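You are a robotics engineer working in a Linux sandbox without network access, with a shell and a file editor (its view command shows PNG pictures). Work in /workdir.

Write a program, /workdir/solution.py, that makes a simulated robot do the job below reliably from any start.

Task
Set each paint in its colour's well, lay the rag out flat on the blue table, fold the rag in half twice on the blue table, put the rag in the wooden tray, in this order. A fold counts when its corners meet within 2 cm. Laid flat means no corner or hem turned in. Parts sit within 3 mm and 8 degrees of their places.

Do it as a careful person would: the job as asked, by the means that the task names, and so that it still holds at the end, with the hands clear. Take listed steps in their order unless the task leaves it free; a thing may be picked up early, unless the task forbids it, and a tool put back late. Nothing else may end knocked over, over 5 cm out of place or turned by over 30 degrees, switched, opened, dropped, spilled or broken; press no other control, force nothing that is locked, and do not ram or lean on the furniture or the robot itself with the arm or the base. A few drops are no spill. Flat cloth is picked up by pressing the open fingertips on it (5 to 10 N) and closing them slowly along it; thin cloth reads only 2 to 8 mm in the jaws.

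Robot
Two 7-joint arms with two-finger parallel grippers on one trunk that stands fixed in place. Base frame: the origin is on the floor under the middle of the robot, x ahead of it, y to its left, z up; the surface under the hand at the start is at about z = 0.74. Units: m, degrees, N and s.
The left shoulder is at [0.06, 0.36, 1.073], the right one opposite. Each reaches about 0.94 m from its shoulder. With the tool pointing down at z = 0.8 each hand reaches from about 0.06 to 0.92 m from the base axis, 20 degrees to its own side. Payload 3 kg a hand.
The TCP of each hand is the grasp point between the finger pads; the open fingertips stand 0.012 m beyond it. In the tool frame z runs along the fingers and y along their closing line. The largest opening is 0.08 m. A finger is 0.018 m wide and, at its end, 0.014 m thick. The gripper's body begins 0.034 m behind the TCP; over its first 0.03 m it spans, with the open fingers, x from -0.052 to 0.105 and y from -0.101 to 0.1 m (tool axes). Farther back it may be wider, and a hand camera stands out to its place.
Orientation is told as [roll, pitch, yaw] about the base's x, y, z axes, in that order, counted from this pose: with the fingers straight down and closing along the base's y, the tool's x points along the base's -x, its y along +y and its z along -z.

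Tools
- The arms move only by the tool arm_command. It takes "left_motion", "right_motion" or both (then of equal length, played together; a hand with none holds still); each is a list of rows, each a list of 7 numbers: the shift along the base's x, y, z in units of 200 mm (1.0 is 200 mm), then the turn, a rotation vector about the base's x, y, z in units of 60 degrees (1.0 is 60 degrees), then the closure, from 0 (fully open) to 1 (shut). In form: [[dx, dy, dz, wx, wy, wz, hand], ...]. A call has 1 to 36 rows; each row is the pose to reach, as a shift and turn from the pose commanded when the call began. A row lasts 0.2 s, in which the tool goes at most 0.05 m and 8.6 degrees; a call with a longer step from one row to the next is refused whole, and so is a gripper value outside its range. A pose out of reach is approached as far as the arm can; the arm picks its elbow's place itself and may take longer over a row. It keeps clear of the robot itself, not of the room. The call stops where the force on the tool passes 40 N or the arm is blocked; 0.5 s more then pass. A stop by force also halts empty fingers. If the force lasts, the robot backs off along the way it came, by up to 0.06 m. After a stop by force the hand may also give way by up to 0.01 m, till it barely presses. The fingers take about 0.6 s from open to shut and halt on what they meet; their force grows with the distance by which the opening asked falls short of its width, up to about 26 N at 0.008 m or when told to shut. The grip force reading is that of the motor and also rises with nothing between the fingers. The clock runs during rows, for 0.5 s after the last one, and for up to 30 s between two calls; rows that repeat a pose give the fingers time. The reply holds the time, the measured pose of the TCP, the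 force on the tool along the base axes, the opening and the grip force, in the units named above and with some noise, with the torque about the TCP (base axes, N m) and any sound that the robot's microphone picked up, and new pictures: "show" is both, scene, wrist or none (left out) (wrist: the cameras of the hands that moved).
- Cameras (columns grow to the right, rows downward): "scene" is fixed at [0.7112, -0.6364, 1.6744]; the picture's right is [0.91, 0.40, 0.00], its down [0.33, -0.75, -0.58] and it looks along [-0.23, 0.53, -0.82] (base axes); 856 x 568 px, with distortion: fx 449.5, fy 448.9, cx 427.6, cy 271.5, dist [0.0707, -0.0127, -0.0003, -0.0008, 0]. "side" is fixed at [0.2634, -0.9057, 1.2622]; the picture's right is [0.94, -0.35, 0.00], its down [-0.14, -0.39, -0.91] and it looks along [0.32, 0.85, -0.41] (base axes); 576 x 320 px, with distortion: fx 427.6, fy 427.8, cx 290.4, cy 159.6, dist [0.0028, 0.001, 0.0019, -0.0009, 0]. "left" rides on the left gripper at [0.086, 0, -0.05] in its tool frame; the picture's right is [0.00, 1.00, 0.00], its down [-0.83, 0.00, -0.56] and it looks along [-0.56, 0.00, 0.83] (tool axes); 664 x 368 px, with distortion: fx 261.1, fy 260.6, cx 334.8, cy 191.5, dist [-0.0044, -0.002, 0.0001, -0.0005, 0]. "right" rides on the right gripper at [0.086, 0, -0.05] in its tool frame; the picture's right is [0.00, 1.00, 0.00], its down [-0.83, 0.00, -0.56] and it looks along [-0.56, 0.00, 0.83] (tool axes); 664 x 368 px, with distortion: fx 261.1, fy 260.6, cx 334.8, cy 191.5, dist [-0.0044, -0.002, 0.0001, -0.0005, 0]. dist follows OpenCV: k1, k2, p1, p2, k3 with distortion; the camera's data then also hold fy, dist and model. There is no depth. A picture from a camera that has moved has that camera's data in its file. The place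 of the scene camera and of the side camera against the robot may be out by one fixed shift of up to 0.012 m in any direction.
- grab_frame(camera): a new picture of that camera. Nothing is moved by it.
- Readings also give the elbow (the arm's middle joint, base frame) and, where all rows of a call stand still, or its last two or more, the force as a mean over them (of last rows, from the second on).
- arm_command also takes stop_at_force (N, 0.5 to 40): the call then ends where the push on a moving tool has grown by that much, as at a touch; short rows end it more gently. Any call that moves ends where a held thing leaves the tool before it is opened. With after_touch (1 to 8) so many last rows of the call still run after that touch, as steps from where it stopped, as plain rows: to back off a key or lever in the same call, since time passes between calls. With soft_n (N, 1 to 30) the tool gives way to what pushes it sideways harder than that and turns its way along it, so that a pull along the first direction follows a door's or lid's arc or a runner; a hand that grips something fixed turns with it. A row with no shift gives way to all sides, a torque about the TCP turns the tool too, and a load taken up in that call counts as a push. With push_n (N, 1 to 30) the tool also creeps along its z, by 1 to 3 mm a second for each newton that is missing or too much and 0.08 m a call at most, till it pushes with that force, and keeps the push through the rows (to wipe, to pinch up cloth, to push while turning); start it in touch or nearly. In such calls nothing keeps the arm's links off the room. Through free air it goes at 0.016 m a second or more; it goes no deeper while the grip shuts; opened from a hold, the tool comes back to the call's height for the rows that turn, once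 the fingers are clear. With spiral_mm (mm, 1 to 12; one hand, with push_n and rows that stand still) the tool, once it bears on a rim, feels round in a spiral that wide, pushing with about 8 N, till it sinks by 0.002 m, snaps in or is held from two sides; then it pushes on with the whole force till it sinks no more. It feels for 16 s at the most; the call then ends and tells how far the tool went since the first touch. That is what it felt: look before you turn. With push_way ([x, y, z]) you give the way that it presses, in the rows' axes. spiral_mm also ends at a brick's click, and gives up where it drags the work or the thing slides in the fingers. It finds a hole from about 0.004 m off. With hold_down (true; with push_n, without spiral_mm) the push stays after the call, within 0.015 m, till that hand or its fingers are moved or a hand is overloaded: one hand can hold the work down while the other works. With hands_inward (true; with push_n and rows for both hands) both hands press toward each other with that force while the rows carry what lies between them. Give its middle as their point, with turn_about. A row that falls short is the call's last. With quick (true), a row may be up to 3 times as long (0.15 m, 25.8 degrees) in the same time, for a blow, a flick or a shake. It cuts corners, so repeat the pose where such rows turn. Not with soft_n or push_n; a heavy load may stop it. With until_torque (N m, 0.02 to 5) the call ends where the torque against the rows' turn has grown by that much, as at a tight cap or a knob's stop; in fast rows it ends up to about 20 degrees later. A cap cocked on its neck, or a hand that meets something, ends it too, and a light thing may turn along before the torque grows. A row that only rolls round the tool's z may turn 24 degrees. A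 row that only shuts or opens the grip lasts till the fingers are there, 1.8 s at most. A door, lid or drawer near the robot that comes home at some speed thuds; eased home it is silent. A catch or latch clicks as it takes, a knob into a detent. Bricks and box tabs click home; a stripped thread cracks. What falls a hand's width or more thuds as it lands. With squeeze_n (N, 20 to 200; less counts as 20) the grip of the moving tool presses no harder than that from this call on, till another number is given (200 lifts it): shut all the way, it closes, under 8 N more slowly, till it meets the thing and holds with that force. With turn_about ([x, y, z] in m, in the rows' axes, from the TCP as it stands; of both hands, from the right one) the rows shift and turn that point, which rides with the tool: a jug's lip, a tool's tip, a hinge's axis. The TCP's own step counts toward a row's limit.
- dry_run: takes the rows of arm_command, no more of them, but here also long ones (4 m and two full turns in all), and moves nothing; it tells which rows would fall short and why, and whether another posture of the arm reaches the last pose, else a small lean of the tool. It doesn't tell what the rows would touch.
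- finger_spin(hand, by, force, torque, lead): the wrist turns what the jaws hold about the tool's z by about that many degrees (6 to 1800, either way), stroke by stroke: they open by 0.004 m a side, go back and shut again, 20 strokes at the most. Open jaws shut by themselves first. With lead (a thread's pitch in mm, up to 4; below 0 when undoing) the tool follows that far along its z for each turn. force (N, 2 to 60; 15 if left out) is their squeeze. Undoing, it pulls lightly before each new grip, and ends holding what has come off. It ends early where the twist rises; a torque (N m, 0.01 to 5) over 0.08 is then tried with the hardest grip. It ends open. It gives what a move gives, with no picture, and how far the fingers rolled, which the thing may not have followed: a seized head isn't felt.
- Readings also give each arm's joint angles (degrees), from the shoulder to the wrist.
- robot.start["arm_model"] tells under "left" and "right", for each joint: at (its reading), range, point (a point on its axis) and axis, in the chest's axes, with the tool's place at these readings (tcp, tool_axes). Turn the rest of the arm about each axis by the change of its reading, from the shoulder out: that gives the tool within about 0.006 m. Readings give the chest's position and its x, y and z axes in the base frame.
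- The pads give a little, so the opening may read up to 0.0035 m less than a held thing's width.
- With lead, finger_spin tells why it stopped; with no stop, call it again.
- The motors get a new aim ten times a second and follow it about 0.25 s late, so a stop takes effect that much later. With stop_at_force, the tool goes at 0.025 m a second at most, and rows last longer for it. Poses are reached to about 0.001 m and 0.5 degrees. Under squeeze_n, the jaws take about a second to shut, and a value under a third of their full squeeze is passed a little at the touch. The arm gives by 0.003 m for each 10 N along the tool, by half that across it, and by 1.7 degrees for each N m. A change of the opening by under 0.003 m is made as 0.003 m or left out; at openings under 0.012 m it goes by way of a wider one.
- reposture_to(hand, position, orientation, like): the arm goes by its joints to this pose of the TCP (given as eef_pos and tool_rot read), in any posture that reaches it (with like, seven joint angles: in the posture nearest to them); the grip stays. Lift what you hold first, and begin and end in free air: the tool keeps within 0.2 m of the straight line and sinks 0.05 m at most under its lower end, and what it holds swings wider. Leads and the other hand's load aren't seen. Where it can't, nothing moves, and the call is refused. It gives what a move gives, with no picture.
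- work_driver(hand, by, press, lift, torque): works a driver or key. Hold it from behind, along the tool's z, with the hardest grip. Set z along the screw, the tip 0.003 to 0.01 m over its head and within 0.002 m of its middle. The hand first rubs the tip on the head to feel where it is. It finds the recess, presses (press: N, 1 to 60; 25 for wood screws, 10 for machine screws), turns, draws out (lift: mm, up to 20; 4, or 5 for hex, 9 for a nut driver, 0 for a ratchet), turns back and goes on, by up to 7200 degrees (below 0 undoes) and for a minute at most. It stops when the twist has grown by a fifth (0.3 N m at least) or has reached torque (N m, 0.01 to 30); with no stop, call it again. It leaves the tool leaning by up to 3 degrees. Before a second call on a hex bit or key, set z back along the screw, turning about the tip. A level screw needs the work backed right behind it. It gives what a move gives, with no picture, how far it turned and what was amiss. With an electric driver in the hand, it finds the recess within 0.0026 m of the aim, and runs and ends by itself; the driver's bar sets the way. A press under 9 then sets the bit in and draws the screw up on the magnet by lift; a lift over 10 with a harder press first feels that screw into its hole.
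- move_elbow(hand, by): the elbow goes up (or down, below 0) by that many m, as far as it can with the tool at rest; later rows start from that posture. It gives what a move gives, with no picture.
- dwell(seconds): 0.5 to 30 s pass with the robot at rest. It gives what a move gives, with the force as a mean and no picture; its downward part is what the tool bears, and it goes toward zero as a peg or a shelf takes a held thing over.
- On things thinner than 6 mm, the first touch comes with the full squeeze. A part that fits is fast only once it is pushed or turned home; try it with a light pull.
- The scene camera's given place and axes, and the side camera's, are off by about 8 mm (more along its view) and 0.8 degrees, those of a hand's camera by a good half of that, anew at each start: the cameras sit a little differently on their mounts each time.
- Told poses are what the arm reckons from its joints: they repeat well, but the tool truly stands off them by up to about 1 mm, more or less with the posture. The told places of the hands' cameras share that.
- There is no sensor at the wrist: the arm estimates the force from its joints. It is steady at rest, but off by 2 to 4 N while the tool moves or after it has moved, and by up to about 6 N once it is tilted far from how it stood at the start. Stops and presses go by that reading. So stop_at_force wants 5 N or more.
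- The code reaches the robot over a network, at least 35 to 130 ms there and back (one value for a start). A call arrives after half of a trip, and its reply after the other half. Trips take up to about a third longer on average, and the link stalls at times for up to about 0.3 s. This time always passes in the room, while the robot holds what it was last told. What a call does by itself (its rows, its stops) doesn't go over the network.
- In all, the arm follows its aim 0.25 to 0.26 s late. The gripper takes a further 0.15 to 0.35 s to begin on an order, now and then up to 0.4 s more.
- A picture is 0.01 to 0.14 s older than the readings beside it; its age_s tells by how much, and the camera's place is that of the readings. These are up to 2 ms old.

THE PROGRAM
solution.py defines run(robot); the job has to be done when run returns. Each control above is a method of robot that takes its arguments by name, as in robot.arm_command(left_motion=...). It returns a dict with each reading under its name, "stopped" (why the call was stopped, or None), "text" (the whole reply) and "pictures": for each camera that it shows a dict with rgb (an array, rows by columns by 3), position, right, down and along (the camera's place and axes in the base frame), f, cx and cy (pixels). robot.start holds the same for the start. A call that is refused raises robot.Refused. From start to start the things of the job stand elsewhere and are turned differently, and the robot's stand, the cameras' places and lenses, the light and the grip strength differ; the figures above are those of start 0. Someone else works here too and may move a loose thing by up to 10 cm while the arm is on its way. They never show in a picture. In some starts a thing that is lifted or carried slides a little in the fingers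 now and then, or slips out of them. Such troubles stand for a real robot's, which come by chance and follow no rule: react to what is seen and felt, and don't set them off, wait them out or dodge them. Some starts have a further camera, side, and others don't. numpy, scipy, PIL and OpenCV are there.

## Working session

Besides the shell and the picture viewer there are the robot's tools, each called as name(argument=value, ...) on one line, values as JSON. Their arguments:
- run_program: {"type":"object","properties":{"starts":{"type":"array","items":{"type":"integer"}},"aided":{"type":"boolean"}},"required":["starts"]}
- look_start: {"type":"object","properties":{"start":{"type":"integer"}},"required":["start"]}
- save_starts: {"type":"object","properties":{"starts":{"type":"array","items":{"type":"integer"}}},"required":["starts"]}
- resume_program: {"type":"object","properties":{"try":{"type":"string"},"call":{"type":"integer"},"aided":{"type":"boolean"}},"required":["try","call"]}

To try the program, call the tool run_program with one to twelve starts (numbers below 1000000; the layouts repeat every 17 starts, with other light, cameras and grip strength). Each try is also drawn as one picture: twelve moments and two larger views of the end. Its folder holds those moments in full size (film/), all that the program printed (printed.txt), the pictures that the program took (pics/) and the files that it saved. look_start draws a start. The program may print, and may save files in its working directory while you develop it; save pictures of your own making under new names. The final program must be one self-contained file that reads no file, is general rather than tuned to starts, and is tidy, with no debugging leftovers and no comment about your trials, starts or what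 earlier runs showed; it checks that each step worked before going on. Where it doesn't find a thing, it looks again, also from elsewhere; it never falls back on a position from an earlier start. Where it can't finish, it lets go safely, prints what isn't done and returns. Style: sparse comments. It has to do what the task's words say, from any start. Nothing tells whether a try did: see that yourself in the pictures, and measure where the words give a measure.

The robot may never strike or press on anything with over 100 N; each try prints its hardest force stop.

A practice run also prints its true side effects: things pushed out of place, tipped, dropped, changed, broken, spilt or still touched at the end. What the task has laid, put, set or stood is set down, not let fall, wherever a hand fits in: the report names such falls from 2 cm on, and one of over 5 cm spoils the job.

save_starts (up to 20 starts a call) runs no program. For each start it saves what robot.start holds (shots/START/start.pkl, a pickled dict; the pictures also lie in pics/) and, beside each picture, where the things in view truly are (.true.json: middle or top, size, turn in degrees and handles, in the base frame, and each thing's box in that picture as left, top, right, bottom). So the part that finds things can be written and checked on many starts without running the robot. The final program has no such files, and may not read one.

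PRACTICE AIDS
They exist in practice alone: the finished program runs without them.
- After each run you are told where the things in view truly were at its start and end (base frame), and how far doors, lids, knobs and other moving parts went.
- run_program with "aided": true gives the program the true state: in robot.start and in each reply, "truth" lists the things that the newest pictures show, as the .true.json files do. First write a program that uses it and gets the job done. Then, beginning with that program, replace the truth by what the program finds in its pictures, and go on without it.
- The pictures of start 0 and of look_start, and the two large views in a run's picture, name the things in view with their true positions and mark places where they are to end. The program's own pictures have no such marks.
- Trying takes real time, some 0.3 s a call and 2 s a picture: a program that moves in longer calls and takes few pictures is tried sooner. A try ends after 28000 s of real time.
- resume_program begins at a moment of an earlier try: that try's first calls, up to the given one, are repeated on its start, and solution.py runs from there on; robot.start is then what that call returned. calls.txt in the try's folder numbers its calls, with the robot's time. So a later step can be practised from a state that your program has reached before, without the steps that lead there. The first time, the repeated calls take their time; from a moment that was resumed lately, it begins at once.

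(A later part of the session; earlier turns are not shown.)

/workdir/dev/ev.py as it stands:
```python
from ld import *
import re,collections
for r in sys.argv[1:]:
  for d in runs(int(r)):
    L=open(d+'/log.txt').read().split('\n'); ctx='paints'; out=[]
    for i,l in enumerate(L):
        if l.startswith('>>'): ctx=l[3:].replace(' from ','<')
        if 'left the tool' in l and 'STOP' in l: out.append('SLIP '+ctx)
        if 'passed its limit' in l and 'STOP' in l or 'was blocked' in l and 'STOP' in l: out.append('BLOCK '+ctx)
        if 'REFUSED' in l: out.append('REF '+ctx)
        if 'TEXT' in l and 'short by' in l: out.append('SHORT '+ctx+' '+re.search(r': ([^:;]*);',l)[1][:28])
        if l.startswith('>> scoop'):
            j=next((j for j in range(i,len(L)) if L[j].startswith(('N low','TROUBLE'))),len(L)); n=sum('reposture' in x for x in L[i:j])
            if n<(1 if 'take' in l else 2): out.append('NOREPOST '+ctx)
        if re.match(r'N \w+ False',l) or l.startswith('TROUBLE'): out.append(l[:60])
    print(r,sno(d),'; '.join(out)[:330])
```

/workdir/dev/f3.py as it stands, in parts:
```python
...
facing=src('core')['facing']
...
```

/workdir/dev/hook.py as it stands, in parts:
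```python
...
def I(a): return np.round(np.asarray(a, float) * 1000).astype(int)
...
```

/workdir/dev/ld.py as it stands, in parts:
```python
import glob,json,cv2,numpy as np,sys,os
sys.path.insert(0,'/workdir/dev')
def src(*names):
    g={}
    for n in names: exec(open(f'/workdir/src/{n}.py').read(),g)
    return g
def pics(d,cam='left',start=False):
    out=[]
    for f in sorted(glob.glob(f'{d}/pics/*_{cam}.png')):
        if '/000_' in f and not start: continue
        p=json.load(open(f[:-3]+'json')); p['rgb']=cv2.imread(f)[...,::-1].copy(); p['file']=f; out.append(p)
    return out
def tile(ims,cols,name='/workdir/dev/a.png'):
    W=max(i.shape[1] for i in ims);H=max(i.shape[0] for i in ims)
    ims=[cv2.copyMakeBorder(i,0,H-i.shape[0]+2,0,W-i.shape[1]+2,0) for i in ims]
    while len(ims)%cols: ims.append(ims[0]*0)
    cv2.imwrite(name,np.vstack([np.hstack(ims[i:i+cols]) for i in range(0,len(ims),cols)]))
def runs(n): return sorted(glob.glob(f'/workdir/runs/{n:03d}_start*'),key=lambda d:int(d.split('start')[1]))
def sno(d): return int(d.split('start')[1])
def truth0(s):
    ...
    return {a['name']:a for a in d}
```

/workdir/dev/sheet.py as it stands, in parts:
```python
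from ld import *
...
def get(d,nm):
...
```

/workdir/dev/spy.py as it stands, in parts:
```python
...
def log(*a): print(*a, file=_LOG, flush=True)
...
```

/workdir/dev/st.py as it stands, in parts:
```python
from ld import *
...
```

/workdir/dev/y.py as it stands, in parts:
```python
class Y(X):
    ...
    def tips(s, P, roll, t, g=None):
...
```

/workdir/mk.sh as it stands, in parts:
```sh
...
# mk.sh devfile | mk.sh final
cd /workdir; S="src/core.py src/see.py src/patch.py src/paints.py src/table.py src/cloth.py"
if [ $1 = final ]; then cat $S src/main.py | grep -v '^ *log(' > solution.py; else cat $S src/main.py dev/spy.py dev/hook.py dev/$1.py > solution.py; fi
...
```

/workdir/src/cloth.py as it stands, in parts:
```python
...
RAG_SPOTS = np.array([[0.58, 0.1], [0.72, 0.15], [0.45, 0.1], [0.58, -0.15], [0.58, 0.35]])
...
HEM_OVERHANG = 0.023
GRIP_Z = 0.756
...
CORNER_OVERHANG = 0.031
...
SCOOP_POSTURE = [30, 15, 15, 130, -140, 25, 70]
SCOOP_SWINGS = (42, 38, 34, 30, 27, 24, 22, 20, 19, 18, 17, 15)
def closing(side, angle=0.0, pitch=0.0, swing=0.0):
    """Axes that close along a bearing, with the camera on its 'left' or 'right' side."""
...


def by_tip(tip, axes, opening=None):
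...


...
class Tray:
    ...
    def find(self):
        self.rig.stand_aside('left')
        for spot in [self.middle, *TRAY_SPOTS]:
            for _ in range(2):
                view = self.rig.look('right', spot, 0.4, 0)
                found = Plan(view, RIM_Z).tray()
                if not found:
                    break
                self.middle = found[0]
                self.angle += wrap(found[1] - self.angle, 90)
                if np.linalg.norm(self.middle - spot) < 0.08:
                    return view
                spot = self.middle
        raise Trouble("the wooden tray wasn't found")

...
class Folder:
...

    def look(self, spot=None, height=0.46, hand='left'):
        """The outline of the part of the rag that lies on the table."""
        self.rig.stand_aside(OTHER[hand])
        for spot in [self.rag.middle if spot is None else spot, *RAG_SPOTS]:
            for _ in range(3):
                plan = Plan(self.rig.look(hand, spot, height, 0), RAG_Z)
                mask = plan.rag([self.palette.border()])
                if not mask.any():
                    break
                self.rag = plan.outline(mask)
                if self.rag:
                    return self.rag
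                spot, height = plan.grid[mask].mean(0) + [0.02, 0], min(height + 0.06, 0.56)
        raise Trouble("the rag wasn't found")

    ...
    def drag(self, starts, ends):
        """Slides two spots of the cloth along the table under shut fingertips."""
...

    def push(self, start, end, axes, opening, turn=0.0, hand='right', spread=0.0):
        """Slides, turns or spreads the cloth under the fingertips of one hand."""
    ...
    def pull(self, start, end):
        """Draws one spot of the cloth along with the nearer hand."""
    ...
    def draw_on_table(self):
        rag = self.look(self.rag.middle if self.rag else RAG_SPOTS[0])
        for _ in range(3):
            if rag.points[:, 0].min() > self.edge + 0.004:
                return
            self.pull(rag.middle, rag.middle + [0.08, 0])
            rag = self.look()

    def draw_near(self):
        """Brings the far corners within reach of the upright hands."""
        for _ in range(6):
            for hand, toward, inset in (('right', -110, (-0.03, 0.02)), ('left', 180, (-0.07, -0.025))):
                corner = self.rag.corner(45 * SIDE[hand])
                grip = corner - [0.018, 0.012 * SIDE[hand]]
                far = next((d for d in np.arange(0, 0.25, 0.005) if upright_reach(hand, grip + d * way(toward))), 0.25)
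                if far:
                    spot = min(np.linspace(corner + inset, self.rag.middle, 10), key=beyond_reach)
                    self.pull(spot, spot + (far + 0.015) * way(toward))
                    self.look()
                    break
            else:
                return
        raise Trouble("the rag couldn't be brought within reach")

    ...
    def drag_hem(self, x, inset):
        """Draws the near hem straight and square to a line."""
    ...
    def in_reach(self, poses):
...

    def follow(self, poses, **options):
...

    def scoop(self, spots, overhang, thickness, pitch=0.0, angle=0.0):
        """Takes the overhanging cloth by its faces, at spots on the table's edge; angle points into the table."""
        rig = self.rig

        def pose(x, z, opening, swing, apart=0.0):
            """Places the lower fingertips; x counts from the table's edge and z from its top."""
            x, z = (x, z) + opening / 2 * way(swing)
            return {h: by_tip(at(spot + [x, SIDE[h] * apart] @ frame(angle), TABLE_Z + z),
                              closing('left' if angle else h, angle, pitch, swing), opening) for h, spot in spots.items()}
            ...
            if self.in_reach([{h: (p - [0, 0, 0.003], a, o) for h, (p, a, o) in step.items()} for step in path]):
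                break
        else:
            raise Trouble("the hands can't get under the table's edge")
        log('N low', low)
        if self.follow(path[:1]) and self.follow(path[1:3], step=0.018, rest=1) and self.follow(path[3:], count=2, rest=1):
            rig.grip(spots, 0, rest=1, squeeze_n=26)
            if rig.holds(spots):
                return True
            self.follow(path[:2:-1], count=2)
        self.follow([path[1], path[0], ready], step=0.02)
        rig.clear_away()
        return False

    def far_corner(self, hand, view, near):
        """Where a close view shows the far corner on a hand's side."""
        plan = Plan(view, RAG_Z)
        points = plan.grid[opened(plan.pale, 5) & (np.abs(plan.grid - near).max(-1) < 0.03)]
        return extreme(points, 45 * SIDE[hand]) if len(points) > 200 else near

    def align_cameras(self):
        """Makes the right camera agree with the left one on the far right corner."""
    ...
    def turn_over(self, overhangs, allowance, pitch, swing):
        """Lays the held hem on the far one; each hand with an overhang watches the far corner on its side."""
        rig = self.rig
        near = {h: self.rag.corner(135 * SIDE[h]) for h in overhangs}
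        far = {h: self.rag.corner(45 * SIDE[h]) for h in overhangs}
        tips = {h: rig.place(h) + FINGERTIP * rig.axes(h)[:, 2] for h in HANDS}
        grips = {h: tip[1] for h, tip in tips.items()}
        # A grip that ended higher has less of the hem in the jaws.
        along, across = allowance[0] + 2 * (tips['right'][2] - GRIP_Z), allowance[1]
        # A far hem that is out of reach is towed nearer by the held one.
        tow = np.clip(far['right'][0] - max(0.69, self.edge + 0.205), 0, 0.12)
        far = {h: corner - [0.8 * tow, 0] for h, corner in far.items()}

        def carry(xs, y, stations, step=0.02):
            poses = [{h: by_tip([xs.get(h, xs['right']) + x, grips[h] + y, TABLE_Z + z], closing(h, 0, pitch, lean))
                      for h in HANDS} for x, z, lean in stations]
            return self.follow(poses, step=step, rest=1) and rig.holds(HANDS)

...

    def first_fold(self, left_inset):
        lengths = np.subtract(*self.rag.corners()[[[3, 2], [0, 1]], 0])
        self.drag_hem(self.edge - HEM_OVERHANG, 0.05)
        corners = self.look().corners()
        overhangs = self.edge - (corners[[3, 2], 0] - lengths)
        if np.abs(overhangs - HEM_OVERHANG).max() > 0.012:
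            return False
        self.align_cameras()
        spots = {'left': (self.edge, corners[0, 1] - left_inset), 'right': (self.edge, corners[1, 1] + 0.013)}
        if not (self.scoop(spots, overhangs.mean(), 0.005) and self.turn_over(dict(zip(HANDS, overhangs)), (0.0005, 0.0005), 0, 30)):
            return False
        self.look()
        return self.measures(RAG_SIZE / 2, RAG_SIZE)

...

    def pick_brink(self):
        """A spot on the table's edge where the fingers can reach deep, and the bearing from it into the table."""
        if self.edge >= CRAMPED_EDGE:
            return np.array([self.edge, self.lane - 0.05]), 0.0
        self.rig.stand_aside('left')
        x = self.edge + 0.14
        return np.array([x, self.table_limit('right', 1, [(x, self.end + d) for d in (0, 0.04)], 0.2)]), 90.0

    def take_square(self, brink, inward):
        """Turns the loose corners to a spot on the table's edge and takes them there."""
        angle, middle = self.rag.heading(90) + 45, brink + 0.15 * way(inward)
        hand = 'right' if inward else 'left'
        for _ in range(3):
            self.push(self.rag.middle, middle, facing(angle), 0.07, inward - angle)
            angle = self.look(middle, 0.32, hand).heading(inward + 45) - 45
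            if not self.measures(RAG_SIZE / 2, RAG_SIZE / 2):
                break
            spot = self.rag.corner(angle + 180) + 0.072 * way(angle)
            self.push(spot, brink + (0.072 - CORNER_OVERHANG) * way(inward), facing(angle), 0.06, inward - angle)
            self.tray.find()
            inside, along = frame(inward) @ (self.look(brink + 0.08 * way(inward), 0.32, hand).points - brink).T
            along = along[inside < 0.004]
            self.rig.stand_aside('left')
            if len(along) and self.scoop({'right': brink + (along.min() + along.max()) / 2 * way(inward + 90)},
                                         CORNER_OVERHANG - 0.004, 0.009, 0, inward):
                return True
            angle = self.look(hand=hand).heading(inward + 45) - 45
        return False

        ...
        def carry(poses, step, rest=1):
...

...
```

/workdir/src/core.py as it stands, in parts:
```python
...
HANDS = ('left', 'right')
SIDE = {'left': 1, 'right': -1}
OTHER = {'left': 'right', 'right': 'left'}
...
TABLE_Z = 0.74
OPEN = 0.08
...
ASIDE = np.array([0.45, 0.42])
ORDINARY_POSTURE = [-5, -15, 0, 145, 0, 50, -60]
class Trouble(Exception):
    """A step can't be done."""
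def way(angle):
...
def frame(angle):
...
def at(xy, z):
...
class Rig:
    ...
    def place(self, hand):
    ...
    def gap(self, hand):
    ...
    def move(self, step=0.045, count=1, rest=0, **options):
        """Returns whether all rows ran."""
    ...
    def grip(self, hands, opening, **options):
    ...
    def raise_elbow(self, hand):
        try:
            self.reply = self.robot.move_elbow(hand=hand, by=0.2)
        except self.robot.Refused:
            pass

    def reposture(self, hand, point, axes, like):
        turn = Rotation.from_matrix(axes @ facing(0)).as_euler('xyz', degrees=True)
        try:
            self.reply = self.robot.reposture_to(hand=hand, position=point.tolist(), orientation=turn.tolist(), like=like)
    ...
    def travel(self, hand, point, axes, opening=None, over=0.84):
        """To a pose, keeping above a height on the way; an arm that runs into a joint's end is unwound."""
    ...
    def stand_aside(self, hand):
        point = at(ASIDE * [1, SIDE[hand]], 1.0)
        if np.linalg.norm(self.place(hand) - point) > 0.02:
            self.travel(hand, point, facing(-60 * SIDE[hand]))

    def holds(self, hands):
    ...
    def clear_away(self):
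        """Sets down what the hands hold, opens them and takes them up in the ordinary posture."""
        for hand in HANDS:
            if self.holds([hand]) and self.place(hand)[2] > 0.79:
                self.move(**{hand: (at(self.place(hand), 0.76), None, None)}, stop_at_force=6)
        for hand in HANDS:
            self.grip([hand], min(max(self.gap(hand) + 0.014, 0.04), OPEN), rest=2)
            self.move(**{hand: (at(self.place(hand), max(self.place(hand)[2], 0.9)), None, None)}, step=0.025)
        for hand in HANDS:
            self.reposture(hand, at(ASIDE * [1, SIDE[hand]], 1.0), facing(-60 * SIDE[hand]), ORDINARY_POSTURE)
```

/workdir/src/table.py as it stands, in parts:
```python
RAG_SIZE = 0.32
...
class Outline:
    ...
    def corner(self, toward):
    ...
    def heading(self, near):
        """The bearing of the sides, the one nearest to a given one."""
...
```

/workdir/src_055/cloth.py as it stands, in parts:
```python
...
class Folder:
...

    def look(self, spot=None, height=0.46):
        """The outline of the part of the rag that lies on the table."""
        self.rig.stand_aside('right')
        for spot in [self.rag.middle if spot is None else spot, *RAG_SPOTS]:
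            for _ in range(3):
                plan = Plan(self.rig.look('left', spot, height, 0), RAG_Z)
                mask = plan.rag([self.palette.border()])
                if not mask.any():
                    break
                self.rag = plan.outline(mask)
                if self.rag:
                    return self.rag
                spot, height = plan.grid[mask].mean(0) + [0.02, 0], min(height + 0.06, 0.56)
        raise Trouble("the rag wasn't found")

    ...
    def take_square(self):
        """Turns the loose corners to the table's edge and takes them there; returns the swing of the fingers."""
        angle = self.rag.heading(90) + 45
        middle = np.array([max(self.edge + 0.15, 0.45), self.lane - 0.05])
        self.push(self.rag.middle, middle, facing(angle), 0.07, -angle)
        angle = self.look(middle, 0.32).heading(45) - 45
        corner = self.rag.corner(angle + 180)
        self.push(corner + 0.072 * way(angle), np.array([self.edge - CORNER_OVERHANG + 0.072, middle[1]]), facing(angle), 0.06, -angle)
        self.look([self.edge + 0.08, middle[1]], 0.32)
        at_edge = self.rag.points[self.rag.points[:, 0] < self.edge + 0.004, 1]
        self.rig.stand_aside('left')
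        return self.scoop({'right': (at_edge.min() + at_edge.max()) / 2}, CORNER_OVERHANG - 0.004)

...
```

```bash
cd /workdir && for d in 058_start74 059_start212 061_start40 061_start219 063_start229; do echo == $d; grep -B7 -A4 'STOP.*left the tool' runs/$d/log.txt | cut -c1-150 | sed 's/q=.*//' ; done | head -80; grep -l 'left the tool' runs/0[3-5]*/log.txt | wc -l; ls -d runs/0[3-5]* | wc -l
```

```text
== 058_start74
    STOP stopped in row 1 (right hand): the force on the tool changed by as much as was asked; the commanded pose now lies on the row's line, as far a
#46 t=72.1 (2s) 2 push_n=7
    l [0.5856, 0.2228, 0.7537] [-0.3, 0.1, -86.9] F=[-0.5, 0.3, 5.4] gap=0.0442 gf=0.3 
    r [0.5962, 0.0339, 0.7536] [0.2, 0.0, 93.1] F=[-0.9, -1.3, 10.3] gap=0.0442 gf=0.6 
#47 t=74.5 (7s) 6 push_n=7
    l [0.5863, 0.2222, 0.7543] [-0.5, 0.0, -86.6] F=[0.5, 1.0, 1.8] gap=0.0106 gf=0.6 
    r [0.5954, 0.0336, 0.7538] [0.2, 0.0, 92.9] F=[-0.7, -2.2, 2.5] gap=0.0106 gf=0.9 
    STOP stopped in row 6 (left hand): the held thing left the tool; the commanded pose is now the measured one
#48 t=80.4 (17s) 3 push_n=7 squeeze_n=26
    l [0.5864, 0.222, 0.754] [-0.5, 0.0, -86.6] F=[-0.3, 1.0, 7.0] gap=0.0035 gf=6.6 
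    r [0.5965, 0.034, 0.7539] [0.1, -0.1, 92.9] F=[-1.7, -0.3, 6.8] gap=0.0029 gf=6.8 
#49 t=85.2 (17s) 21 
== 059_start212
    STOP stopped in row 1 (right hand): the force on the tool changed by as much as was asked; the commanded pose now lies on the row's line, as far a
#127 t=192.5 (2s) 2 push_n=7
    l [0.6864, 0.2223, 0.7538] [-0.1, 0.1, -86.2] F=[-1.9, -0.3, 7.5] gap=0.0443 gf=0.9 
    r [0.699, 0.0327, 0.7537] [0.1, 0.1, 93.7] F=[-2.3, 0.0, 7.8] gap=0.0443 gf=1.1 
#128 t=196.8 (10s) 6 push_n=7
    l [0.6868, 0.2225, 0.7542] [-0.2, 0.2, -86.2] F=[-0.9, -0.7, 2.5] gap=0.0127 gf=1.1 
    r [0.6989, 0.0332, 0.7541] [0.0, 0.1, 93.7] F=[-0.4, -0.1, 1.9] gap=0.0115 gf=0.1 
    STOP stopped in row 6 (left hand): the held thing left the tool; the commanded pose is now the measured one
#129 t=202.8 (15s) 3 push_n=7 squeeze_n=26
    l [0.6879, 0.2218, 0.7538] [-0.1, 0.3, -86.2] F=[-2.4, 1.6, 7.6] gap=0.0028 gf=26.9 
    r [0.6997, 0.0334, 0.7539] [-0.2, 0.0, 93.6] F=[-0.9, 1.0, 7.9] gap=0.0056 gf=4.3 
#130 t=208.0 (16s) 23 
== 061_start40
    STOP stopped in row 1 (right hand): the force on the tool changed by as much as was asked; the commanded pose now lies on the row's line, as far a
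#46 t=75.7 (2s) 2 push_n=7
    l [0.5848, 0.2217, 0.7535] [-0.4, -0.3, -87.1] F=[0.5, -0.5, 5.5] gap=0.0442 gf=0.2 
    r [0.5954, 0.0345, 0.7539] [0.1, 0.0, 92.7] F=[-2.8, -1.6, 8.3] gap=0.0437 gf=0.7 
#47 t=78.2 (6s) 6 push_n=7
    l [0.5851, 0.2215, 0.7538] [-0.3, -0.5, -87.1] F=[-1.1, 0.0, 2.9] gap=0.014 gf=1.8 
    r [0.5944, 0.0349, 0.7543] [0.2, 0.1, 93.0] F=[-0.4, -0.7, -0.5] gap=0.0114 gf=0.2 
    STOP stopped in row 6 (left hand): the held thing left the tool; the commanded pose is now the measured one
#48 t=84.2 (16s) 3 push_n=7 squeeze_n=26
    l [0.5851, 0.2218, 0.7535] [0.0, -0.6, -87.0] F=[-1.1, 0.5, 7.2] gap=0.0034 gf=7.4 
    r [0.5952, 0.0355, 0.7542] [0.1, 0.0, 93.0] F=[-1.0, -0.3, 6.4] gap=0.0031 gf=5.2 
#49 t=89.0 (16s) 21 
== 061_start219
    STOP stopped in row 1 (right hand): the force on the tool changed by as much as was asked; the commanded pose now lies on the row's line, as far a
#133 t=214.8 (3s) 2 push_n=7
    l [0.7356, 0.2244, 0.7538] [-0.2, 0.1, -90.3] F=[-0.2, 1.5, 6.8] gap=0.0442 gf=1.2 
    r [0.7345, -0.0048, 0.7538] [0.0, -0.2, 89.7] F=[-1.7, -0.4, 5.8] gap=0.0439 gf=0.6 
#134 t=217.5 (8s) 6 push_n=7
    l [0.7351, 0.224, 0.7544] [-0.1, 0.1, -90.4] F=[0.9, -1.1, 1.5] gap=0.0129 gf=8.7 
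    r [0.7345, -0.004, 0.754] [0.2, -0.2, 89.8] F=[-1.2, -0.1, 1.0] gap=0.013 gf=0.0 
    STOP stopped in row 6 (left hand): the held thing left the tool; the commanded pose is now the measured one
#135 t=219.5 (6s) 3 push_n=7 squeeze_n=26
    l [0.7357, 0.2236, 0.7542] [-0.1, 0.1, -90.4] F=[-1.4, -0.8, 7.6] gap=0.0111 gf=22.5 
    r [0.7356, -0.0038, 0.754] [-0.1, -0.5, 89.8] F=[-1.8, -0.3, 7.5] gap=0.0025 gf=26.7 
#136 t=224.5 (16s) 22 
== 063_start229
    STOP stopped in row 1 (right hand): the force on the tool changed by as much as was asked; the commanded pose now lies on the row's line, as far a
#126 t=201.0 (3s) 2 push_n=7
    l [0.6856, 0.2236, 0.7536] [-0.3, -0.1, -86.0] F=[-2.5, 1.5, 9.1] gap=0.0444 gf=1.4 
    r [0.6988, 0.0341, 0.7537] [-0.3, 0.0, 94.1] F=[-1.4, -1.1, 6.3] gap=0.0437 gf=0.4 
#127 t=203.5 (7s) 6 push_n=7
    l [0.6856, 0.2232, 0.7543] [0.0, -0.2, -86.0] F=[-0.5, -2.2, -0.5] gap=0.0129 gf=0.4 
    r [0.699, 0.0343, 0.7539] [-0.1, 0.0, 94.2] F=[-1.0, -0.7, 2.2] gap=0.0112 gf=0.1 
    STOP stopped in row 6 (left hand): the held thing left the tool; the commanded pose is now the measured one
#128 t=209.4 (20s) 3 push_n=7 squeeze_n=26
    l [0.6869, 0.2229, 0.7537] [0.2, -0.1, -86.0] F=[-0.8, -0.3, 8.2] gap=0.0024 gf=25.5 
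    r [0.6999, 0.0348, 0.7536] [-0.2, -0.1, 94.2] F=[-2.0, 0.2, 7.3] gap=0.0028 gf=5.8 
#129 t=214.6 (16s) 23 
37
274
```

```bash
cd /workdir/dev && python st.py 59 61; python st.py 63; python f3.py 1 61 63 | sort -k4,4n
```

```text
others 15
F1 c0-c3 c1-c2 [-2.3  2.3  4.9 -1.   1.5  2.7] sd [2.5 1.5 4.  1.9 1.6 1.1]
F2 [ 2.6  2.3  2.3  4.1  0.   5.7  0.7 -1.6 12. ] sd [1.4 2.9 2.5 3.1 2.  2.3 2.2 2.5 1.3]
T  [ 4.   0.5  2.5  0.5 -0.3  5.5 -3.8 -2.7 12.1] sd [2.1 3.8 1.6 3.1 4.3 1.5 2.4 4.7 1.4]
T-F2 [ 1.4 -1.7  0.2 -3.5 -0.3 -0.3 -4.5 -1.1  0.1] sd [2.  2.1 1.2 1.6 3.8 1.2 1.6 3.8 1. ]
max [10.7 11.6 12.2 12.3 12.8 13.7 14.5 15.6 16.1 16.2 16.4 16.9 17.9 18.7 19.1]
layout6 3
F1 c0-c3 c1-c2 [-5.7 -3.3 12.3 -4.3  1.   3. ] sd [5.6 1.2 1.7 4.5 0.8 1.6]
F2 [-1.   3.7  3.   5.   6.7  8.7 -4.3  1.3 12.3] sd [0.  6.9 0.8 0.8 4.9 5.4 0.9 0.5 3.3]
T  [ 1.7  4.   4.   4.3  9.3  6.  -5.7  4.  10.7] sd [1.2 8.5 1.6 0.5 6.  2.2 1.2 2.2 2.1]
T-F2 [ 2.7  0.3  1.  -0.7  2.7 -2.7 -1.3  2.7 -1.7] sd [1.2 2.1 0.8 0.5 2.5 3.8 2.1 1.7 1.2]
max [14.5 17.4 17.7]
others 8
F1 c0-c3 c1-c2 [-1.  -0.1  7.6 -0.2  0.2  1.8] sd [3.4 1.5 4.5 1.5 1.2 0.4]
F2 [ 1.5  0.1  4.8  9.9  1.8  7.2  5.2  0.9 12.1] sd [1.  3.1 1.7 3.4 2.5 2.2 2.3 3.  1.6]
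T  [ 2.9 -1.4  4.4  6.   1.2  5.9  0.4 -0.2 12.1] sd [1.4 4.4 1.5 3.7 4.5 1.5 2.9 4.3 1.2]
T-F2 [ 1.4 -1.5 -0.4 -3.9 -0.5 -1.4 -4.9 -1.1  0. ] sd [1.7 1.6 1.3 1.6 3.  1.4 1.5 2.8 1. ]
max [11.1 12.1 12.6 13.  13.3 14.3 15.5 16.3]
layout6 2
F1 c0-c3 c1-c2 [ 7.  -1.   5.5  1.5 -0.5  3. ] sd [1.  1.  1.5 3.5 0.5 1. ]
F2 [ 1.  -6.   5.  18.   1.   5.5 11.5  1.  10. ] sd [2.  1.  0.  2.  1.  0.5 3.5 1.  1. ]
T  [ 2.5 -8.5  4.5 16.  -0.5  4.5  7.5  1.  10.5] sd [1.5 1.5 0.5 3.  1.5 0.5 5.5 0.  0.5]
T-F2 [ 1.5 -2.5 -0.5 -2.  -1.5 -1.  -4.   0.   0.5] sd [0.5 0.5 0.5 1.  0.5 1.  2.  1.  0.5]
max [13.7 19.7]
61   6 low 18 oh 23 true  21, 18 gap 1.9 2.2 tip  10, 20 held x -10, -8 z  17, 12 | far seen-true  -2 | land-tip  32, 32 d   1,  2 dy   2, -2
61  23 low 18 oh 21 true  22, 18 gap 1.8 1.8 tip   9, 21 held x  -3,-12 z   5,  1 | far seen-true  -1 | land-tip  18, 15 d -10,-11 dy   1, -5
61  57 low 18 oh 22 true  21, 18 gap 1.9 1.9 tip   9, 20 held x  -6,-11 z  11,  1 | far seen-true  -2 | land-tip  24, 17 d  -4, -8 dy   0, -3
63  91 low 18 oh 22 true  21, 16 gap 1.9 1.9 tip  10, 21 held x -10,-16 z  16,  7 | far seen-true  -5 | land-tip  31, 31 d   5,  8 dy   0,  0
63  40 low 19 oh 22 true  22, 18 gap 1.8 1.8 tip   9, 20 held x -10,-16 z  17,  6 | far seen-true   0 | land-tip  29, 24 d   6,  3 dy   3,  2
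63  74 low 19 oh 23 true  24, 19 gap 2.0 2.0 tip   9, 20 held x -12,-19 z  20, 12 | far seen-true  -5 | land-tip  28, 29 d  -2,  6 dy  -1, -2
63 222 low 34 oh 23 true  22, 12 gap 2.0 2.0 tip   8, 17 held x -17,-14 z  16, -4 | far seen-true  -6 | land-tip  33, 32 d  -2,  1 dy   0,  0
61 213 low 42 oh 22 true  23, 21 gap 2.0 2.0 tip   9, 16 held x -16,-12 z  16, 14 | far seen-true  -3 | land-tip  35, 29 d   0, -3 dy   1,  1
61 214 low 42 oh 19 true  18, 21 gap 1.9 1.9 tip   8, 17 held x -11,-10 z  11, 13 | far seen-true  -3 | land-tip  27, 21 d  -4, -5 dy   3,  0
61 215 low 42 oh 22 true  23, 20 gap 2.0 2.0 tip   7, 16 held x -15,-22 z  16,  5 | far seen-true  -2 | land-tip  32, 26 d  -2, -5 dy   1,  1
61 216 low 42 oh 15 true  16, 20 gap 1.9 1.9 tip   7, 16 held x -11,-18 z  12,  5 | far seen-true   1 | land-tip  25, 30 d   0, -3 dy   4,  4
61 217 low 42 oh 23 true  22, 19 gap 1.9 1.9 tip   9, 16 held x -15,-23 z  15,  5 | far seen-true  -2 | land-tip  34, 29 d   1, -3 dy  -1,  2
61 218 low 42 oh 22 true  23, 20 gap 1.8 1.8 tip   8, 16 held x -15,-19 z  16,  6 | far seen-true  -1 | land-tip  31, 29 d  -2, -1 dy   0,  2
61 219 low 42 oh 23 true  22, 21 gap 2.0 2.0 tip   8, 16 held x -17,-11 z  18, 13 | far seen-true  -5 | land-tip  37, 37 d   0,  1 dy   2,  3
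61 220 low 42 oh 21 true  21, 19 gap 2.0 2.0 tip   8, 16 held x -16,-18 z  16,  7 | far seen-true  -3 | land-tip  35, 34 d   1, -3 dy   3,  4
63 212 low 42 oh 21 true  23, 20 gap 1.9 1.9 tip   8, 17 held x -15,-22 z  14,  4 | far seen-true  -1 | land-tip  32, 28 d   1,  0 dy  -1,  1
63 221 low 42 oh 12 true  12, 19 gap 1.9 1.9 tip   8, 16 held x  -6,-27 z   7, -4 | far seen-true   0 | land-tip  19, 10 d  -2, -1 dy   2, -1
63 223 low 42 oh 21 true  23, 20 gap 1.8 1.8 tip   8, 16 held x -19,-18 z  18,  5 | far seen-true   2 | land-tip  30, 43 d   0,  2 dy   1,  2
63 224 low 42 oh 23 true  24, 20 gap 2.0 2.0 tip   8, 16 held x -19,-20 z  19,  6 | far seen-true  -5 | land-tip  33, 39 d  -2,  0 dy   0, -1
63 225 low 42 oh 20 true  21, 19 gap 1.9 1.9 tip   7, 16 held x -16,-16 z  16,  4 | far seen-true  -1 | land-tip  30, 39 d   0,  0 dy   2, -1
63 226 low 42 oh 22 true  24, 22 gap 1.9 1.9 tip   7, 16 held x -18,-21 z  18,  7 | far seen-true   3 | land-tip  30, 35 d   2,  2 dy   1,  0
63 228 low 42 oh 22 true  20, 17 gap 1.9 1.9 tip   8, 17 held x -13,-12 z  13, -5 | far seen-true  -3 | land-tip  31, 21 d  -2, -8 dy   1, -3
63 229 low 42 oh 22 true  22, 17 gap 2.1 1.8 tip   8, 16 held x -14,-19 z  15,  5 | far seen-true  -3 | land-tip  35, 29 d   1, -5 dy  -2,  1
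```

```bash
cd /workdir/dev && ls ../runs/063_start40/*.png | xargs -n1 basename | paste -sd' '; python sheet.py 63 0.6 v_scoop3_l,v_scoop4_l,v_scoop3_r,v_scoop4_r 4 40 74 91 222 224
```

```text
film.png t_draw_on_table1.png t_draw_on_table2.png t_draw_on_table3.png t_first_fold1.png t_first_fold2.png t_lay_flat1.png t_lay_flat2.png t_lay_flat3.png t_second_fold1.png t_second_fold2.png t_second_fold3.png t_take_square1.png v_scoop1_l.png v_scoop1_r.png v_scoop2_l.png v_scoop2_r.png v_scoop3_l.png v_scoop3_r.png v_scoop4_l.png v_scoop4_r.png
```

View /workdir/dev/a.png

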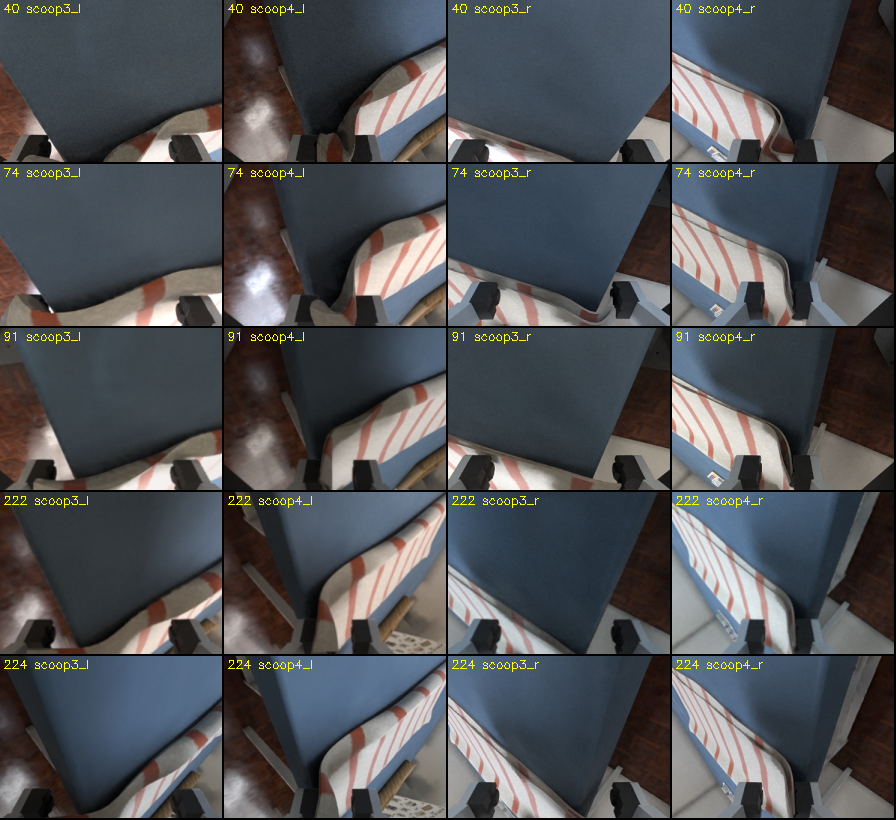

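```bash
cd /workdir && cp -r src src_063 && python - <<'EOF'
import re
p='src/core.py'; s=open(p).read()
s=s.replace('''        except self.robot.Refused:
            pass

    def view(''','''        except self.robot.Refused:
            log('REFUSED reposture', hand)
            return False
        return not self.reply['stopped']

    def view(''')
s=s.replace('''        point = at(ASIDE * [1, SIDE[hand]], 1.0)
        if np.linalg.norm(self.place(hand) - point) > 0.02:
            self.travel(hand, point, facing(-60 * SIDE[hand]))
''','''        """Parks a hand above its own side of the table, in the ordinary posture."""
        point, axes = at(ASIDE * [1, SIDE[hand]], 1.0), facing(-60 * SIDE[hand])
        if np.linalg.norm(self.place(hand) - point) > 0.02:
            self.travel(hand, point, axes)
        if np.abs(np.subtract(self.reply[hand + '_joint angles'], ORDINARY_POSTURE)).max() > 40:
            self.reposture(hand, point, axes, ORDINARY_POSTURE)
''')
s=s.replace('''            self.grip([hand], min(max(self.gap(hand) + 0.014, 0.04), OPEN), rest=2)
            self.move(**{hand: (at(self.place(hand), max(self.place(hand)[2], 0.9)), None, None)}, step=0.025)
        for hand in HANDS:
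            self.reposture(hand, at(ASIDE * [1, SIDE[hand]], 1.0), facing(-60 * SIDE[hand]), ORDINARY_POSTURE)
''','''            self.grip([hand], min(max(self.gap(hand) + 0.014, 0.04), OPEN), rest=2)
        # One arm may bar the other's way up until it has gone aside.
        for hand in 2 * HANDS:
            if self.place(hand)[2] > 0.89 or self.move(**{hand: (at(self.place(hand), 0.9), None, None)}, step=0.025):
                self.reposture(hand, at(ASIDE * [1, SIDE[hand]], 1.0), facing(-60 * SIDE[hand]), ORDINARY_POSTURE)
''')
open(p,'w').write(s)

p='src/cloth.py'; s=open(p).read()
def rep(a,b):
    global s
    assert s.count(a)==1,(s.count(a),a)
    s=s.replace(a,b)
rep('''    def look(self, spot=None, height=0.46, hand='left'):
        """The outline of the part of the rag that lies on the table."""
        self.rig.stand_aside(OTHER[hand])
        for spot in [self.rag.middle if spot is None else spot, *RAG_SPOTS]:
            for _ in range(3):
                plan''','''    def look(self, spot=None, height=0.46):
        """The outline of the part of the rag that lies on the table."""
        for spot in [self.rag.middle if spot is None else spot, *RAG_SPOTS]:
            for _ in range(3):
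                hand = 'left' if spot[1] > self.lane - 0.25 else 'right'
                self.rig.stand_aside(OTHER[hand])
                plan''')
rep('''        rag = self.look(self.rag.middle if self.rag else RAG_SPOTS[0])
        for _ in range(3):
            if rag.points[:, 0].min() > self.edge + 0.004:
                return
            self.pull(rag.middle, rag.middle + [0.08, 0])
            rag = self.look()
''','''        """Draws the rag off the near edge and into the lane."""
        rag = self.look(self.rag.middle if self.rag else RAG_SPOTS[0])
        for _ in range(3):
            shift = np.array([0.08 * (rag.points[:, 0].min() < self.edge + 0.004), max(self.lane - 0.05 - rag.middle[1], 0)])
            if shift.max() < 0.07:
                return
            self.pull(rag.middle, rag.middle + shift)
            rag = self.look(rag.middle + shift)
''')
rep('''                    self.pull(spot, spot + (far + 0.015) * way(toward))
''','''                    shift = (far + 0.015) * way(toward)
                    self.pull(spot, spot + np.maximum(shift, [self.edge + 0.07 - self.rag.middle[0], -1]))
''')
a=s.index('    def scoop('); b=s.index('    def far_corner(')
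s=s[:a]+'''    def scoop(self, spots, overhangs, thickness, pitch=0.0, angle=0.0):
        """Takes the overhanging cloth by its faces, at spots on the table's edge; angle points into the table."""
        rig = self.rig

        def pose(hand, x, z, opening, swing, apart=0.0):
            """Places the lower fingertip; x counts from the table's edge and z from its top."""
            x, z = (x, z) + opening / 2 * way(swing)
            return by_tip(at(spots[hand] + [x, SIDE[hand] * apart] @ frame(angle), TABLE_Z + z),
                          closing('left' if angle else hand, angle, pitch, swing), opening)

        def stroke(hand, low):
            depth, high = min(0.032, 0.078 * np.sin(np.radians(low)) - thickness), min(45, low + 12)
            outside = -overhangs[hand] - 0.012
            under = min(-0.009, (depth + 0.002) * np.tan(np.radians(low)) - overhangs[hand] + 0.001)
            return [pose(hand, *station) for station in (
                (outside, 0.04, 0.078, low), (outside, -depth, 0.078, low), (under, -depth, 0.078, low),
                (under + 0.001, -0.005, 0.055, 0.7 * low + 0.3 * high), (0.6 * under, 0.006, 0.035, 0.3 * low + 0.7 * high),
                (0.001, 0.009 + 0.0004 * (45 - high), 0.02, high))]
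        inside = 0.05 if angle else 0.57 - self.edge
        ready = {h: pose(h, inside, 0.14, 0.066, 45, 0.05) for h in spots}
        for hand in HANDS:
            rig.stand_aside(hand)
        self.follow([{h: pose(h, inside, 0.16, 0.066, 0, 0.05) for h in spots}])
        if not all(rig.reposture(h, *ready[h][:2], ORDINARY_POSTURE if angle else SCOOP_POSTURE) for h in spots):
            rig.clear_away()
            return False
        # The nearer the edge is to the robot's body, the less the fingers can swing and the shallower they reach.
        for low in SCOOP_SWINGS:
            path = [dict(zip(spots, step)) for step in zip(*(stroke(h, low) for h in spots))]
            if self.in_reach([{h: (p - [0, 0, 0.003], a, o) for h, (p, a, o) in step.items()} for step in path]):
                break
        else:
            raise Trouble("the hands can't get under the table's edge")
        log('N low', low, I(list(overhangs.values())))
        if self.follow(path[:1]) and self.follow(path[1:3], step=0.018, rest=1) and self.follow(path[3:], count=2, rest=1):
            rig.grip(spots, 0, rest=1, squeeze_n=26)
            if rig.holds(spots):
                return True
            self.follow(path[:2:-1], count=2)
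        self.follow([path[1], path[0], ready], step=0.02)
        rig.clear_away()
        return False

'''+s[b:]
rep("allowance[0] + 2 * (tips['right'][2] - GRIP_Z), allowance[1]","allowance[0] + tips['right'][2] - GRIP_Z, allowance[1]")
rep('''                return True
        rig.clear_away()
        return False

    def measures''','''                return True
        carry({'right': self.edge}, 0, ((0.06, 0.105, 22), (0.005, 0.025, 30)))
        rig.clear_away()
        return False

    def measures''')
a=s.index('    def first_fold('); b=s.index('    def pick_brink(')
s=s[:a]+'''    def overhangs(self, lengths):
        """How far each side of the cloth hangs over the near edge, told from its far corner."""
        return self.edge - (self.rag.corners()[[3, 2], 0] - lengths)

    def first_fold(self, left_inset):
        lengths = np.subtract(*self.rag.corners()[[[3, 2], [0, 1]], 0])
        self.drag_hem(self.edge - HEM_OVERHANG, 0.05)
        for _ in range(3):
            corners, overhangs = self.look().corners(), self.overhangs(lengths)
            if np.abs(overhangs - HEM_OVERHANG).max() < 0.009:
                break
            spots = corners[:2] + [[0.05, -0.018], [0.05, 0.018]]
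            self.drag(spots, spots + np.outer(np.clip(overhangs - HEM_OVERHANG, -0.03, 0.03), [1, 0]))
        else:
            return False
        self.align_cameras()
        spots = {'left': (self.edge, corners[0, 1] - left_inset), 'right': (self.edge, corners[1, 1] + 0.013)}
        overhangs = dict(zip(HANDS, overhangs))
        if not (self.scoop(spots, overhangs, 0.005) and self.turn_over(overhangs, (0.001, 0.0005), 0, 30)):
            return False
        self.look()
        return self.measures(RAG_SIZE / 2, RAG_SIZE)

    def second_fold(self):
        """Turns the strip end on, with its hems to the right, and folds it like the whole rag."""
        angle, middle = self.rag.heading(90), np.array([max(self.edge + 0.19, 0.5), self.lane])
        for _ in range(3):
            self.push(self.rag.middle, middle, facing(angle - 90), OPEN, -angle)
            angle = self.look(middle).heading(0)
            if not self.measures(RAG_SIZE / 2, RAG_SIZE):
                break
            corners = self.rag.corners(angle)
            lengths, end = np.linalg.norm(corners[[3, 2]] - corners[:2], axis=1), corners[:2].mean(0)
            self.push(end + 0.06 * way(angle), np.array([self.edge - HEM_OVERHANG + 0.06, end[1]]), facing(angle), OPEN, -angle)
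            y = self.look([self.edge + 0.14, end[1]]).corner(-135)[1]
            left, right = self.overhangs(lengths)
            spots = {'left': (self.edge, y + 0.135), 'right': (self.edge, y + 0.015)}
            if (abs(right - HEM_OVERHANG) < 0.012
                    and self.scoop(spots, {'left': 0.7 * left + 0.3 * right, 'right': right}, 0.006, -12)
                    and self.turn_over({'right': right}, (0, -0.005), -12, 24)):
                self.look(height=0.32)
                return self.measures(RAG_SIZE / 2, RAG_SIZE / 2)
            angle = self.look().heading(0)
        return False

'''+s[b:]
rep("        hand = 'right' if inward else 'left'\n","")
rep("self.look(middle, 0.32, hand)","self.look(middle, 0.32)")
rep("way(inward), 0.32, hand)","way(inward), 0.32)")
rep("self.look(hand=hand)","self.look()")
rep("            self.rig.stand_aside('left')\n            if len(along)","            if len(along)")
rep("CORNER_OVERHANG - 0.004, 0.009","{'right': CORNER_OVERHANG - 0.004}, 0.009")
open(p,'w').write(s)
EOF
cat src/paints.py; ./mk.sh r5; python dev/fake.py 2>&1 | tail -3
```

```text
WELL_OFFSET = 0.0386
PAN_LENGTH = 0.044
PAN_GRIP_Z = 0.7642
PAN_CARRY_Z = 0.787
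SEARCH_SPOTS = np.array([[0.57, 0.45], [0.70, 0.60], [0.45, 0.35], [0.70, 0.20], [0.45, 0.70], [0.57, 0.0]])


def easy_yaw(hand, spot, angle):
    """Of the two yaws along a line, the one that leaves the wrist more room."""
    return free_yaw(hand, spot) + wrap(angle - free_yaw(hand, spot), 180)


class Palette:
    """The row of swatches; the wells lie to the left of its bearing."""

    def __init__(self, view, patches):
        spots = np.array([patches['swatch', c][0] for c in COLOURS])
        self.middle, self.angle = rectangle(spots, 1)[:2]
        white = [view.plan(make_grid(self.middle + side * 0.04 * way(self.angle + 90), (0.1, 0.024), 0.002, self.angle),
                           TABLE_Z)[0].min(-1).mean() for side in (1, -1)]
        self.angle += 180 * (white[1] > white[0])
        self.along = dict(zip(COLOURS, (spots - self.middle) @ way(self.angle)))

    def swatch(self, colour):
        return self.middle + self.along[colour] * way(self.angle)

    def well(self, colour):
        return self.swatch(colour) + WELL_OFFSET * way(self.angle + 90)

    def border(self):
        return self.middle + [(0.116, 0.073), (0.116, -0.019), (-0.116, -0.019), (-0.116, 0.073)] @ frame(self.angle)

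    def update(self, patches):
        """Keeps a known place unless most swatches are in view or it has clearly moved."""
        seen = [c for c in COLOURS if ('swatch', c) in patches]
        if not seen:
            return False
        spots = np.array([patches['swatch', c][0] for c in seen])
        if len(seen) < 4 and min(np.linalg.norm(s - self.swatch(c)) for s, c in zip(spots, seen)) < 0.003:
            return True
        along = np.array([self.along[c] for c in seen])
        if len(seen) > 1:
            self.angle = bearing((along - along.mean()) @ spots)
        else:
            self.angle += wrap(patches['swatch', seen[0]][1] - self.angle, 180)
        self.middle = spots.mean(0) - along.mean() * way(self.angle)
        return True


class Painter:
    """Sets the paints in their wells with the left hand."""

    def __init__(self, rig):
        self.rig = rig
        self.palette = None
        self.pans = {}

    def note(self, view):
        patches = find_patches(view, 0.05)
        self.pans.update({c: patches['pan', c] for c in COLOURS if ('pan', c) in patches})
        if self.palette:
            self.palette.update(patches)
        return patches

    def calibrate(self):
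        rig = self.rig
        for spot in SEARCH_SPOTS:
            view = rig.look('left', spot, 0.45, 0, 8)
            patches = find_patches(view, 0.15)
            if len(patches) < 2:
                continue
            middle = np.mean([p[0] for p in patches.values()], 0)
            views = [view, rig.look('left', middle, 0.28, 60)]
            patches.update(find_patches(views[-1], 0.15))
            groups = [[p[0] for k, p in patches.items() if k[0] == kind] for kind in PATCH]
            if not all(groups):
                continue
            pans, swatches = (np.mean(g, 0) for g in groups)
            views += [rig.look('left', *where) for where in (
                (swatches, 0.17, 0), (pans, 0.13, 0, 34), ((pans + swatches) / 2, 0.26, -90))]
            error, left = calibrate(views)
            log('calib', error, left)
            if left > 0.0012:
                continue
            rig.camera_error['left'] = error
            for view in (View(v.picture, error) for v in views[1:]):
                patches = self.note(view)
                if all(('swatch', c) in patches for c in COLOURS):
                    self.palette = Palette(view, patches)
            if self.palette:
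                return
        raise Trouble("the paints and the palette weren't found")

    def search(self, key, spot):
        """Looks for a patch, first round where it was last seen."""
        views = [(spot, 0.28, 0, 10), (self.palette.middle, 0.28, -90), (spot, 0.3, -70)]
        for where in views + [(s, 0.4, 0) for s in SEARCH_SPOTS]:
            if key in self.note(self.rig.look('left', *where)):
                return
        raise Trouble(f"the {key[1]} {key[0]} wasn't found")

    def find_well(self, colour):
        for _ in range(4):
            spot = self.palette.middle
            patches = self.note(self.rig.look('left', spot, 0.18, easy_yaw('left', spot, self.palette.angle + 90)))
            if sum(kind == 'swatch' for kind, _ in patches) < 3:
                self.search(('swatch', colour), spot)
            elif np.linalg.norm(self.palette.middle - spot) < 0.02:
                return

    def plan(self, colour):
        """Yaws at the paint and at its well, and the least pitch with which the hand gets to both."""
        (spot, angle), well = self.pans[colour][:2], self.palette.well(colour)
        options = []
        for take, put in itertools.product((angle + 90, angle - 90), (self.palette.angle, self.palette.angle + 180)):
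            ends = ((spot, take), (well, put))
            margin = min(yaw_margin('left', p, yaw) for p, yaw in ends)
            for pitch in range(-14, 30, 2):
                if all(stretch('left', at(p, PAN_GRIP_Z - 0.004), facing(yaw, pitch)) < FULL_STRETCH for p, yaw in ends):
                    options.append((20 * abs(pitch) + 0.2 * abs(wrap(take - put)) - min(margin, 90) + 900 * (margin < 8),
                                    take, put, pitch))
        if not options:
            raise Trouble(f'the {colour} paint or its well is out of reach')
        return min(options)[1:]

    def take(self, colour):
        """Returns the yaw and pitch for the well once the paint is in the hand."""
        rig, key = self.rig, ('pan', colour)
        for _ in range(5):
            aim = self.pans[colour][0]
            if key not in self.note(rig.look('left', aim, 0.17, self.plan(colour)[0], opening=0.062)):
                self.search(key, aim)
                continue
            spot, (take, put, pitch) = self.pans[colour][0], self.plan(colour)
            if np.linalg.norm(spot - aim) > 0.03:
                continue
            rig.travel('left', at(spot, 0.79), facing(take, pitch), over=0.79)
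            again = find_patches(rig.view('left'), 0.15).get(key)
            log('pan', colour, self.pans[colour], again, take, put, pitch)
            if again and np.linalg.norm(again[0] - spot) < 0.005:
                break
        else:
            return None
        if rig.move(left=(at(spot, PAN_GRIP_Z + abs(pitch) * 0.00015), facing(take, pitch), None), stop_at_force=8):
            rig.grip(['left'], 0.047)
            rig.grip(['left'], 0.03, rest=2, squeeze_n=26)
            if abs(rig.gap('left') - PAN_LENGTH) < 0.004:
                return put, pitch
        self.let_go()
        return None

    def let_go(self):
        self.rig.grip(['left'], 0.056, rest=1)
        self.rig.move(left=(at(self.rig.place('left'), 0.8), None, None))

    def put(self, colour, yaw, pitch):
        """Carries the paint low, so that it has no way to fall, and presses it home."""
        rig, palette = self.rig, self.palette
        source, source_axes = rig.place('left'), rig.axes('left')
        rig.move(left=(at(source, PAN_CARRY_Z), None, None), step=0.015)
        for _ in range(4):
            aim = palette.well(colour)
            yaw += wrap(palette.angle - yaw, 180)
            axes = facing(yaw, pitch)
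            if rig.gap('left') > 0.036:
                rig.move(left=(at(aim, PAN_CARRY_Z), axes, None), step=0.03, rest=1)
            if rig.gap('left') < 0.036:
                self.pans[colour] = ((source[:2] + rig.place('left')[:2]) / 2, yaw + 90)
                return self.let_go()
            patches = find_patches(rig.view('left'))
            swatches = [np.linalg.norm(p[0] - palette.swatch(c)) for (kind, c), p in patches.items() if kind == 'swatch']
            log('over', np.round(swatches, 4))
            if swatches and min(swatches) < 0.003:
                break
            if not palette.update(patches):
                rig.move(left=(at(source, PAN_CARRY_Z), source_axes, None), step=0.03)
                rig.move(left=(source, None, None), stop_at_force=6)
                return self.let_go()
        rig.move(left=(at(aim, source[2] - 0.001), axes, None), stop_at_force=6)
        log('touch', rig.place('left')[2] - source[2], rig.place('left')[:2] - aim)
        for feel in ({}, {'spiral_mm': 2}):
            if rig.place('left')[2] > source[2] + 0.0025 and rig.gap('left') > 0.036:
                rig.grip(['left'], None, rest=4, push_n=9, push_way=[0, 0, -1], **feel)
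            log('seat', rig.place('left')[2] - source[2], rig.place('left')[:2] - aim)
        self.let_go()

    def unset(self):
        """The colours that don't sit down in their wells, as views from several sides tell."""
        palette, sights, seated = self.palette, {c: [] for c in COLOURS}, {}
        self.find_well('red')
        middle = palette.middle + 0.025 * way(palette.angle + 90)
        for side, forward, turn in ((0.075, 0, 90), (-0.075, 0, 90), (0, 30, 90), (0, 25, 0), (0, -15, 90)):
            yaw = easy_yaw('left', middle, palette.angle + turn)
            view = self.rig.look('left', middle + side * way(yaw + 90), 0.19, yaw, forward)
            for (kind, c), (spot, angle, *_) in self.note(view).items():
                if kind == 'pan' and c not in seated:
                    sights[c].append(np.r_[spot, (view.origin[:2] - spot) / (view.origin[2] - PAN_TOP)])
                    spots, slopes = np.hsplit(np.array(sights[c]) - np.mean(sights[c], 0), 2)
                    if (slopes ** 2).sum() > 0.12:
                        rise = -(spots * slopes).sum() / (slopes ** 2).sum()
                        off = np.mean(sights[c], 0) @ np.r_[np.eye(2), rise * np.eye(2)] - palette.well(c)
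                        log('check', c, np.round(off * 1000, 1), round(rise * 1000, 1), round(wrap(angle - palette.angle - 90, 180), 1))
                        seated[c] = (np.linalg.norm(off) < 0.0025 and rise < 0.002
                                     and abs(wrap(angle - palette.angle - 90, 180)) < 5)
            if len(seated) == len(COLOURS):
                break
        return [c for c in COLOURS if not seated.get(c)]

    def set_all(self):
        self.calibrate()
        todo = list(COLOURS)
        for _ in range(4):
            for colour in todo:
                self.find_well(colour)
                if colour not in self.pans:
                    self.search(('pan', colour), self.palette.middle)
                hold = self.take(colour)
                if hold:
                    self.put(colour, *hold)
            todo = self.unset()
            if not todo:
                return
        raise Trouble('not in their wells: ' + ', '.join(todo))
N time 0.0 234 10
Done
234 calls
```

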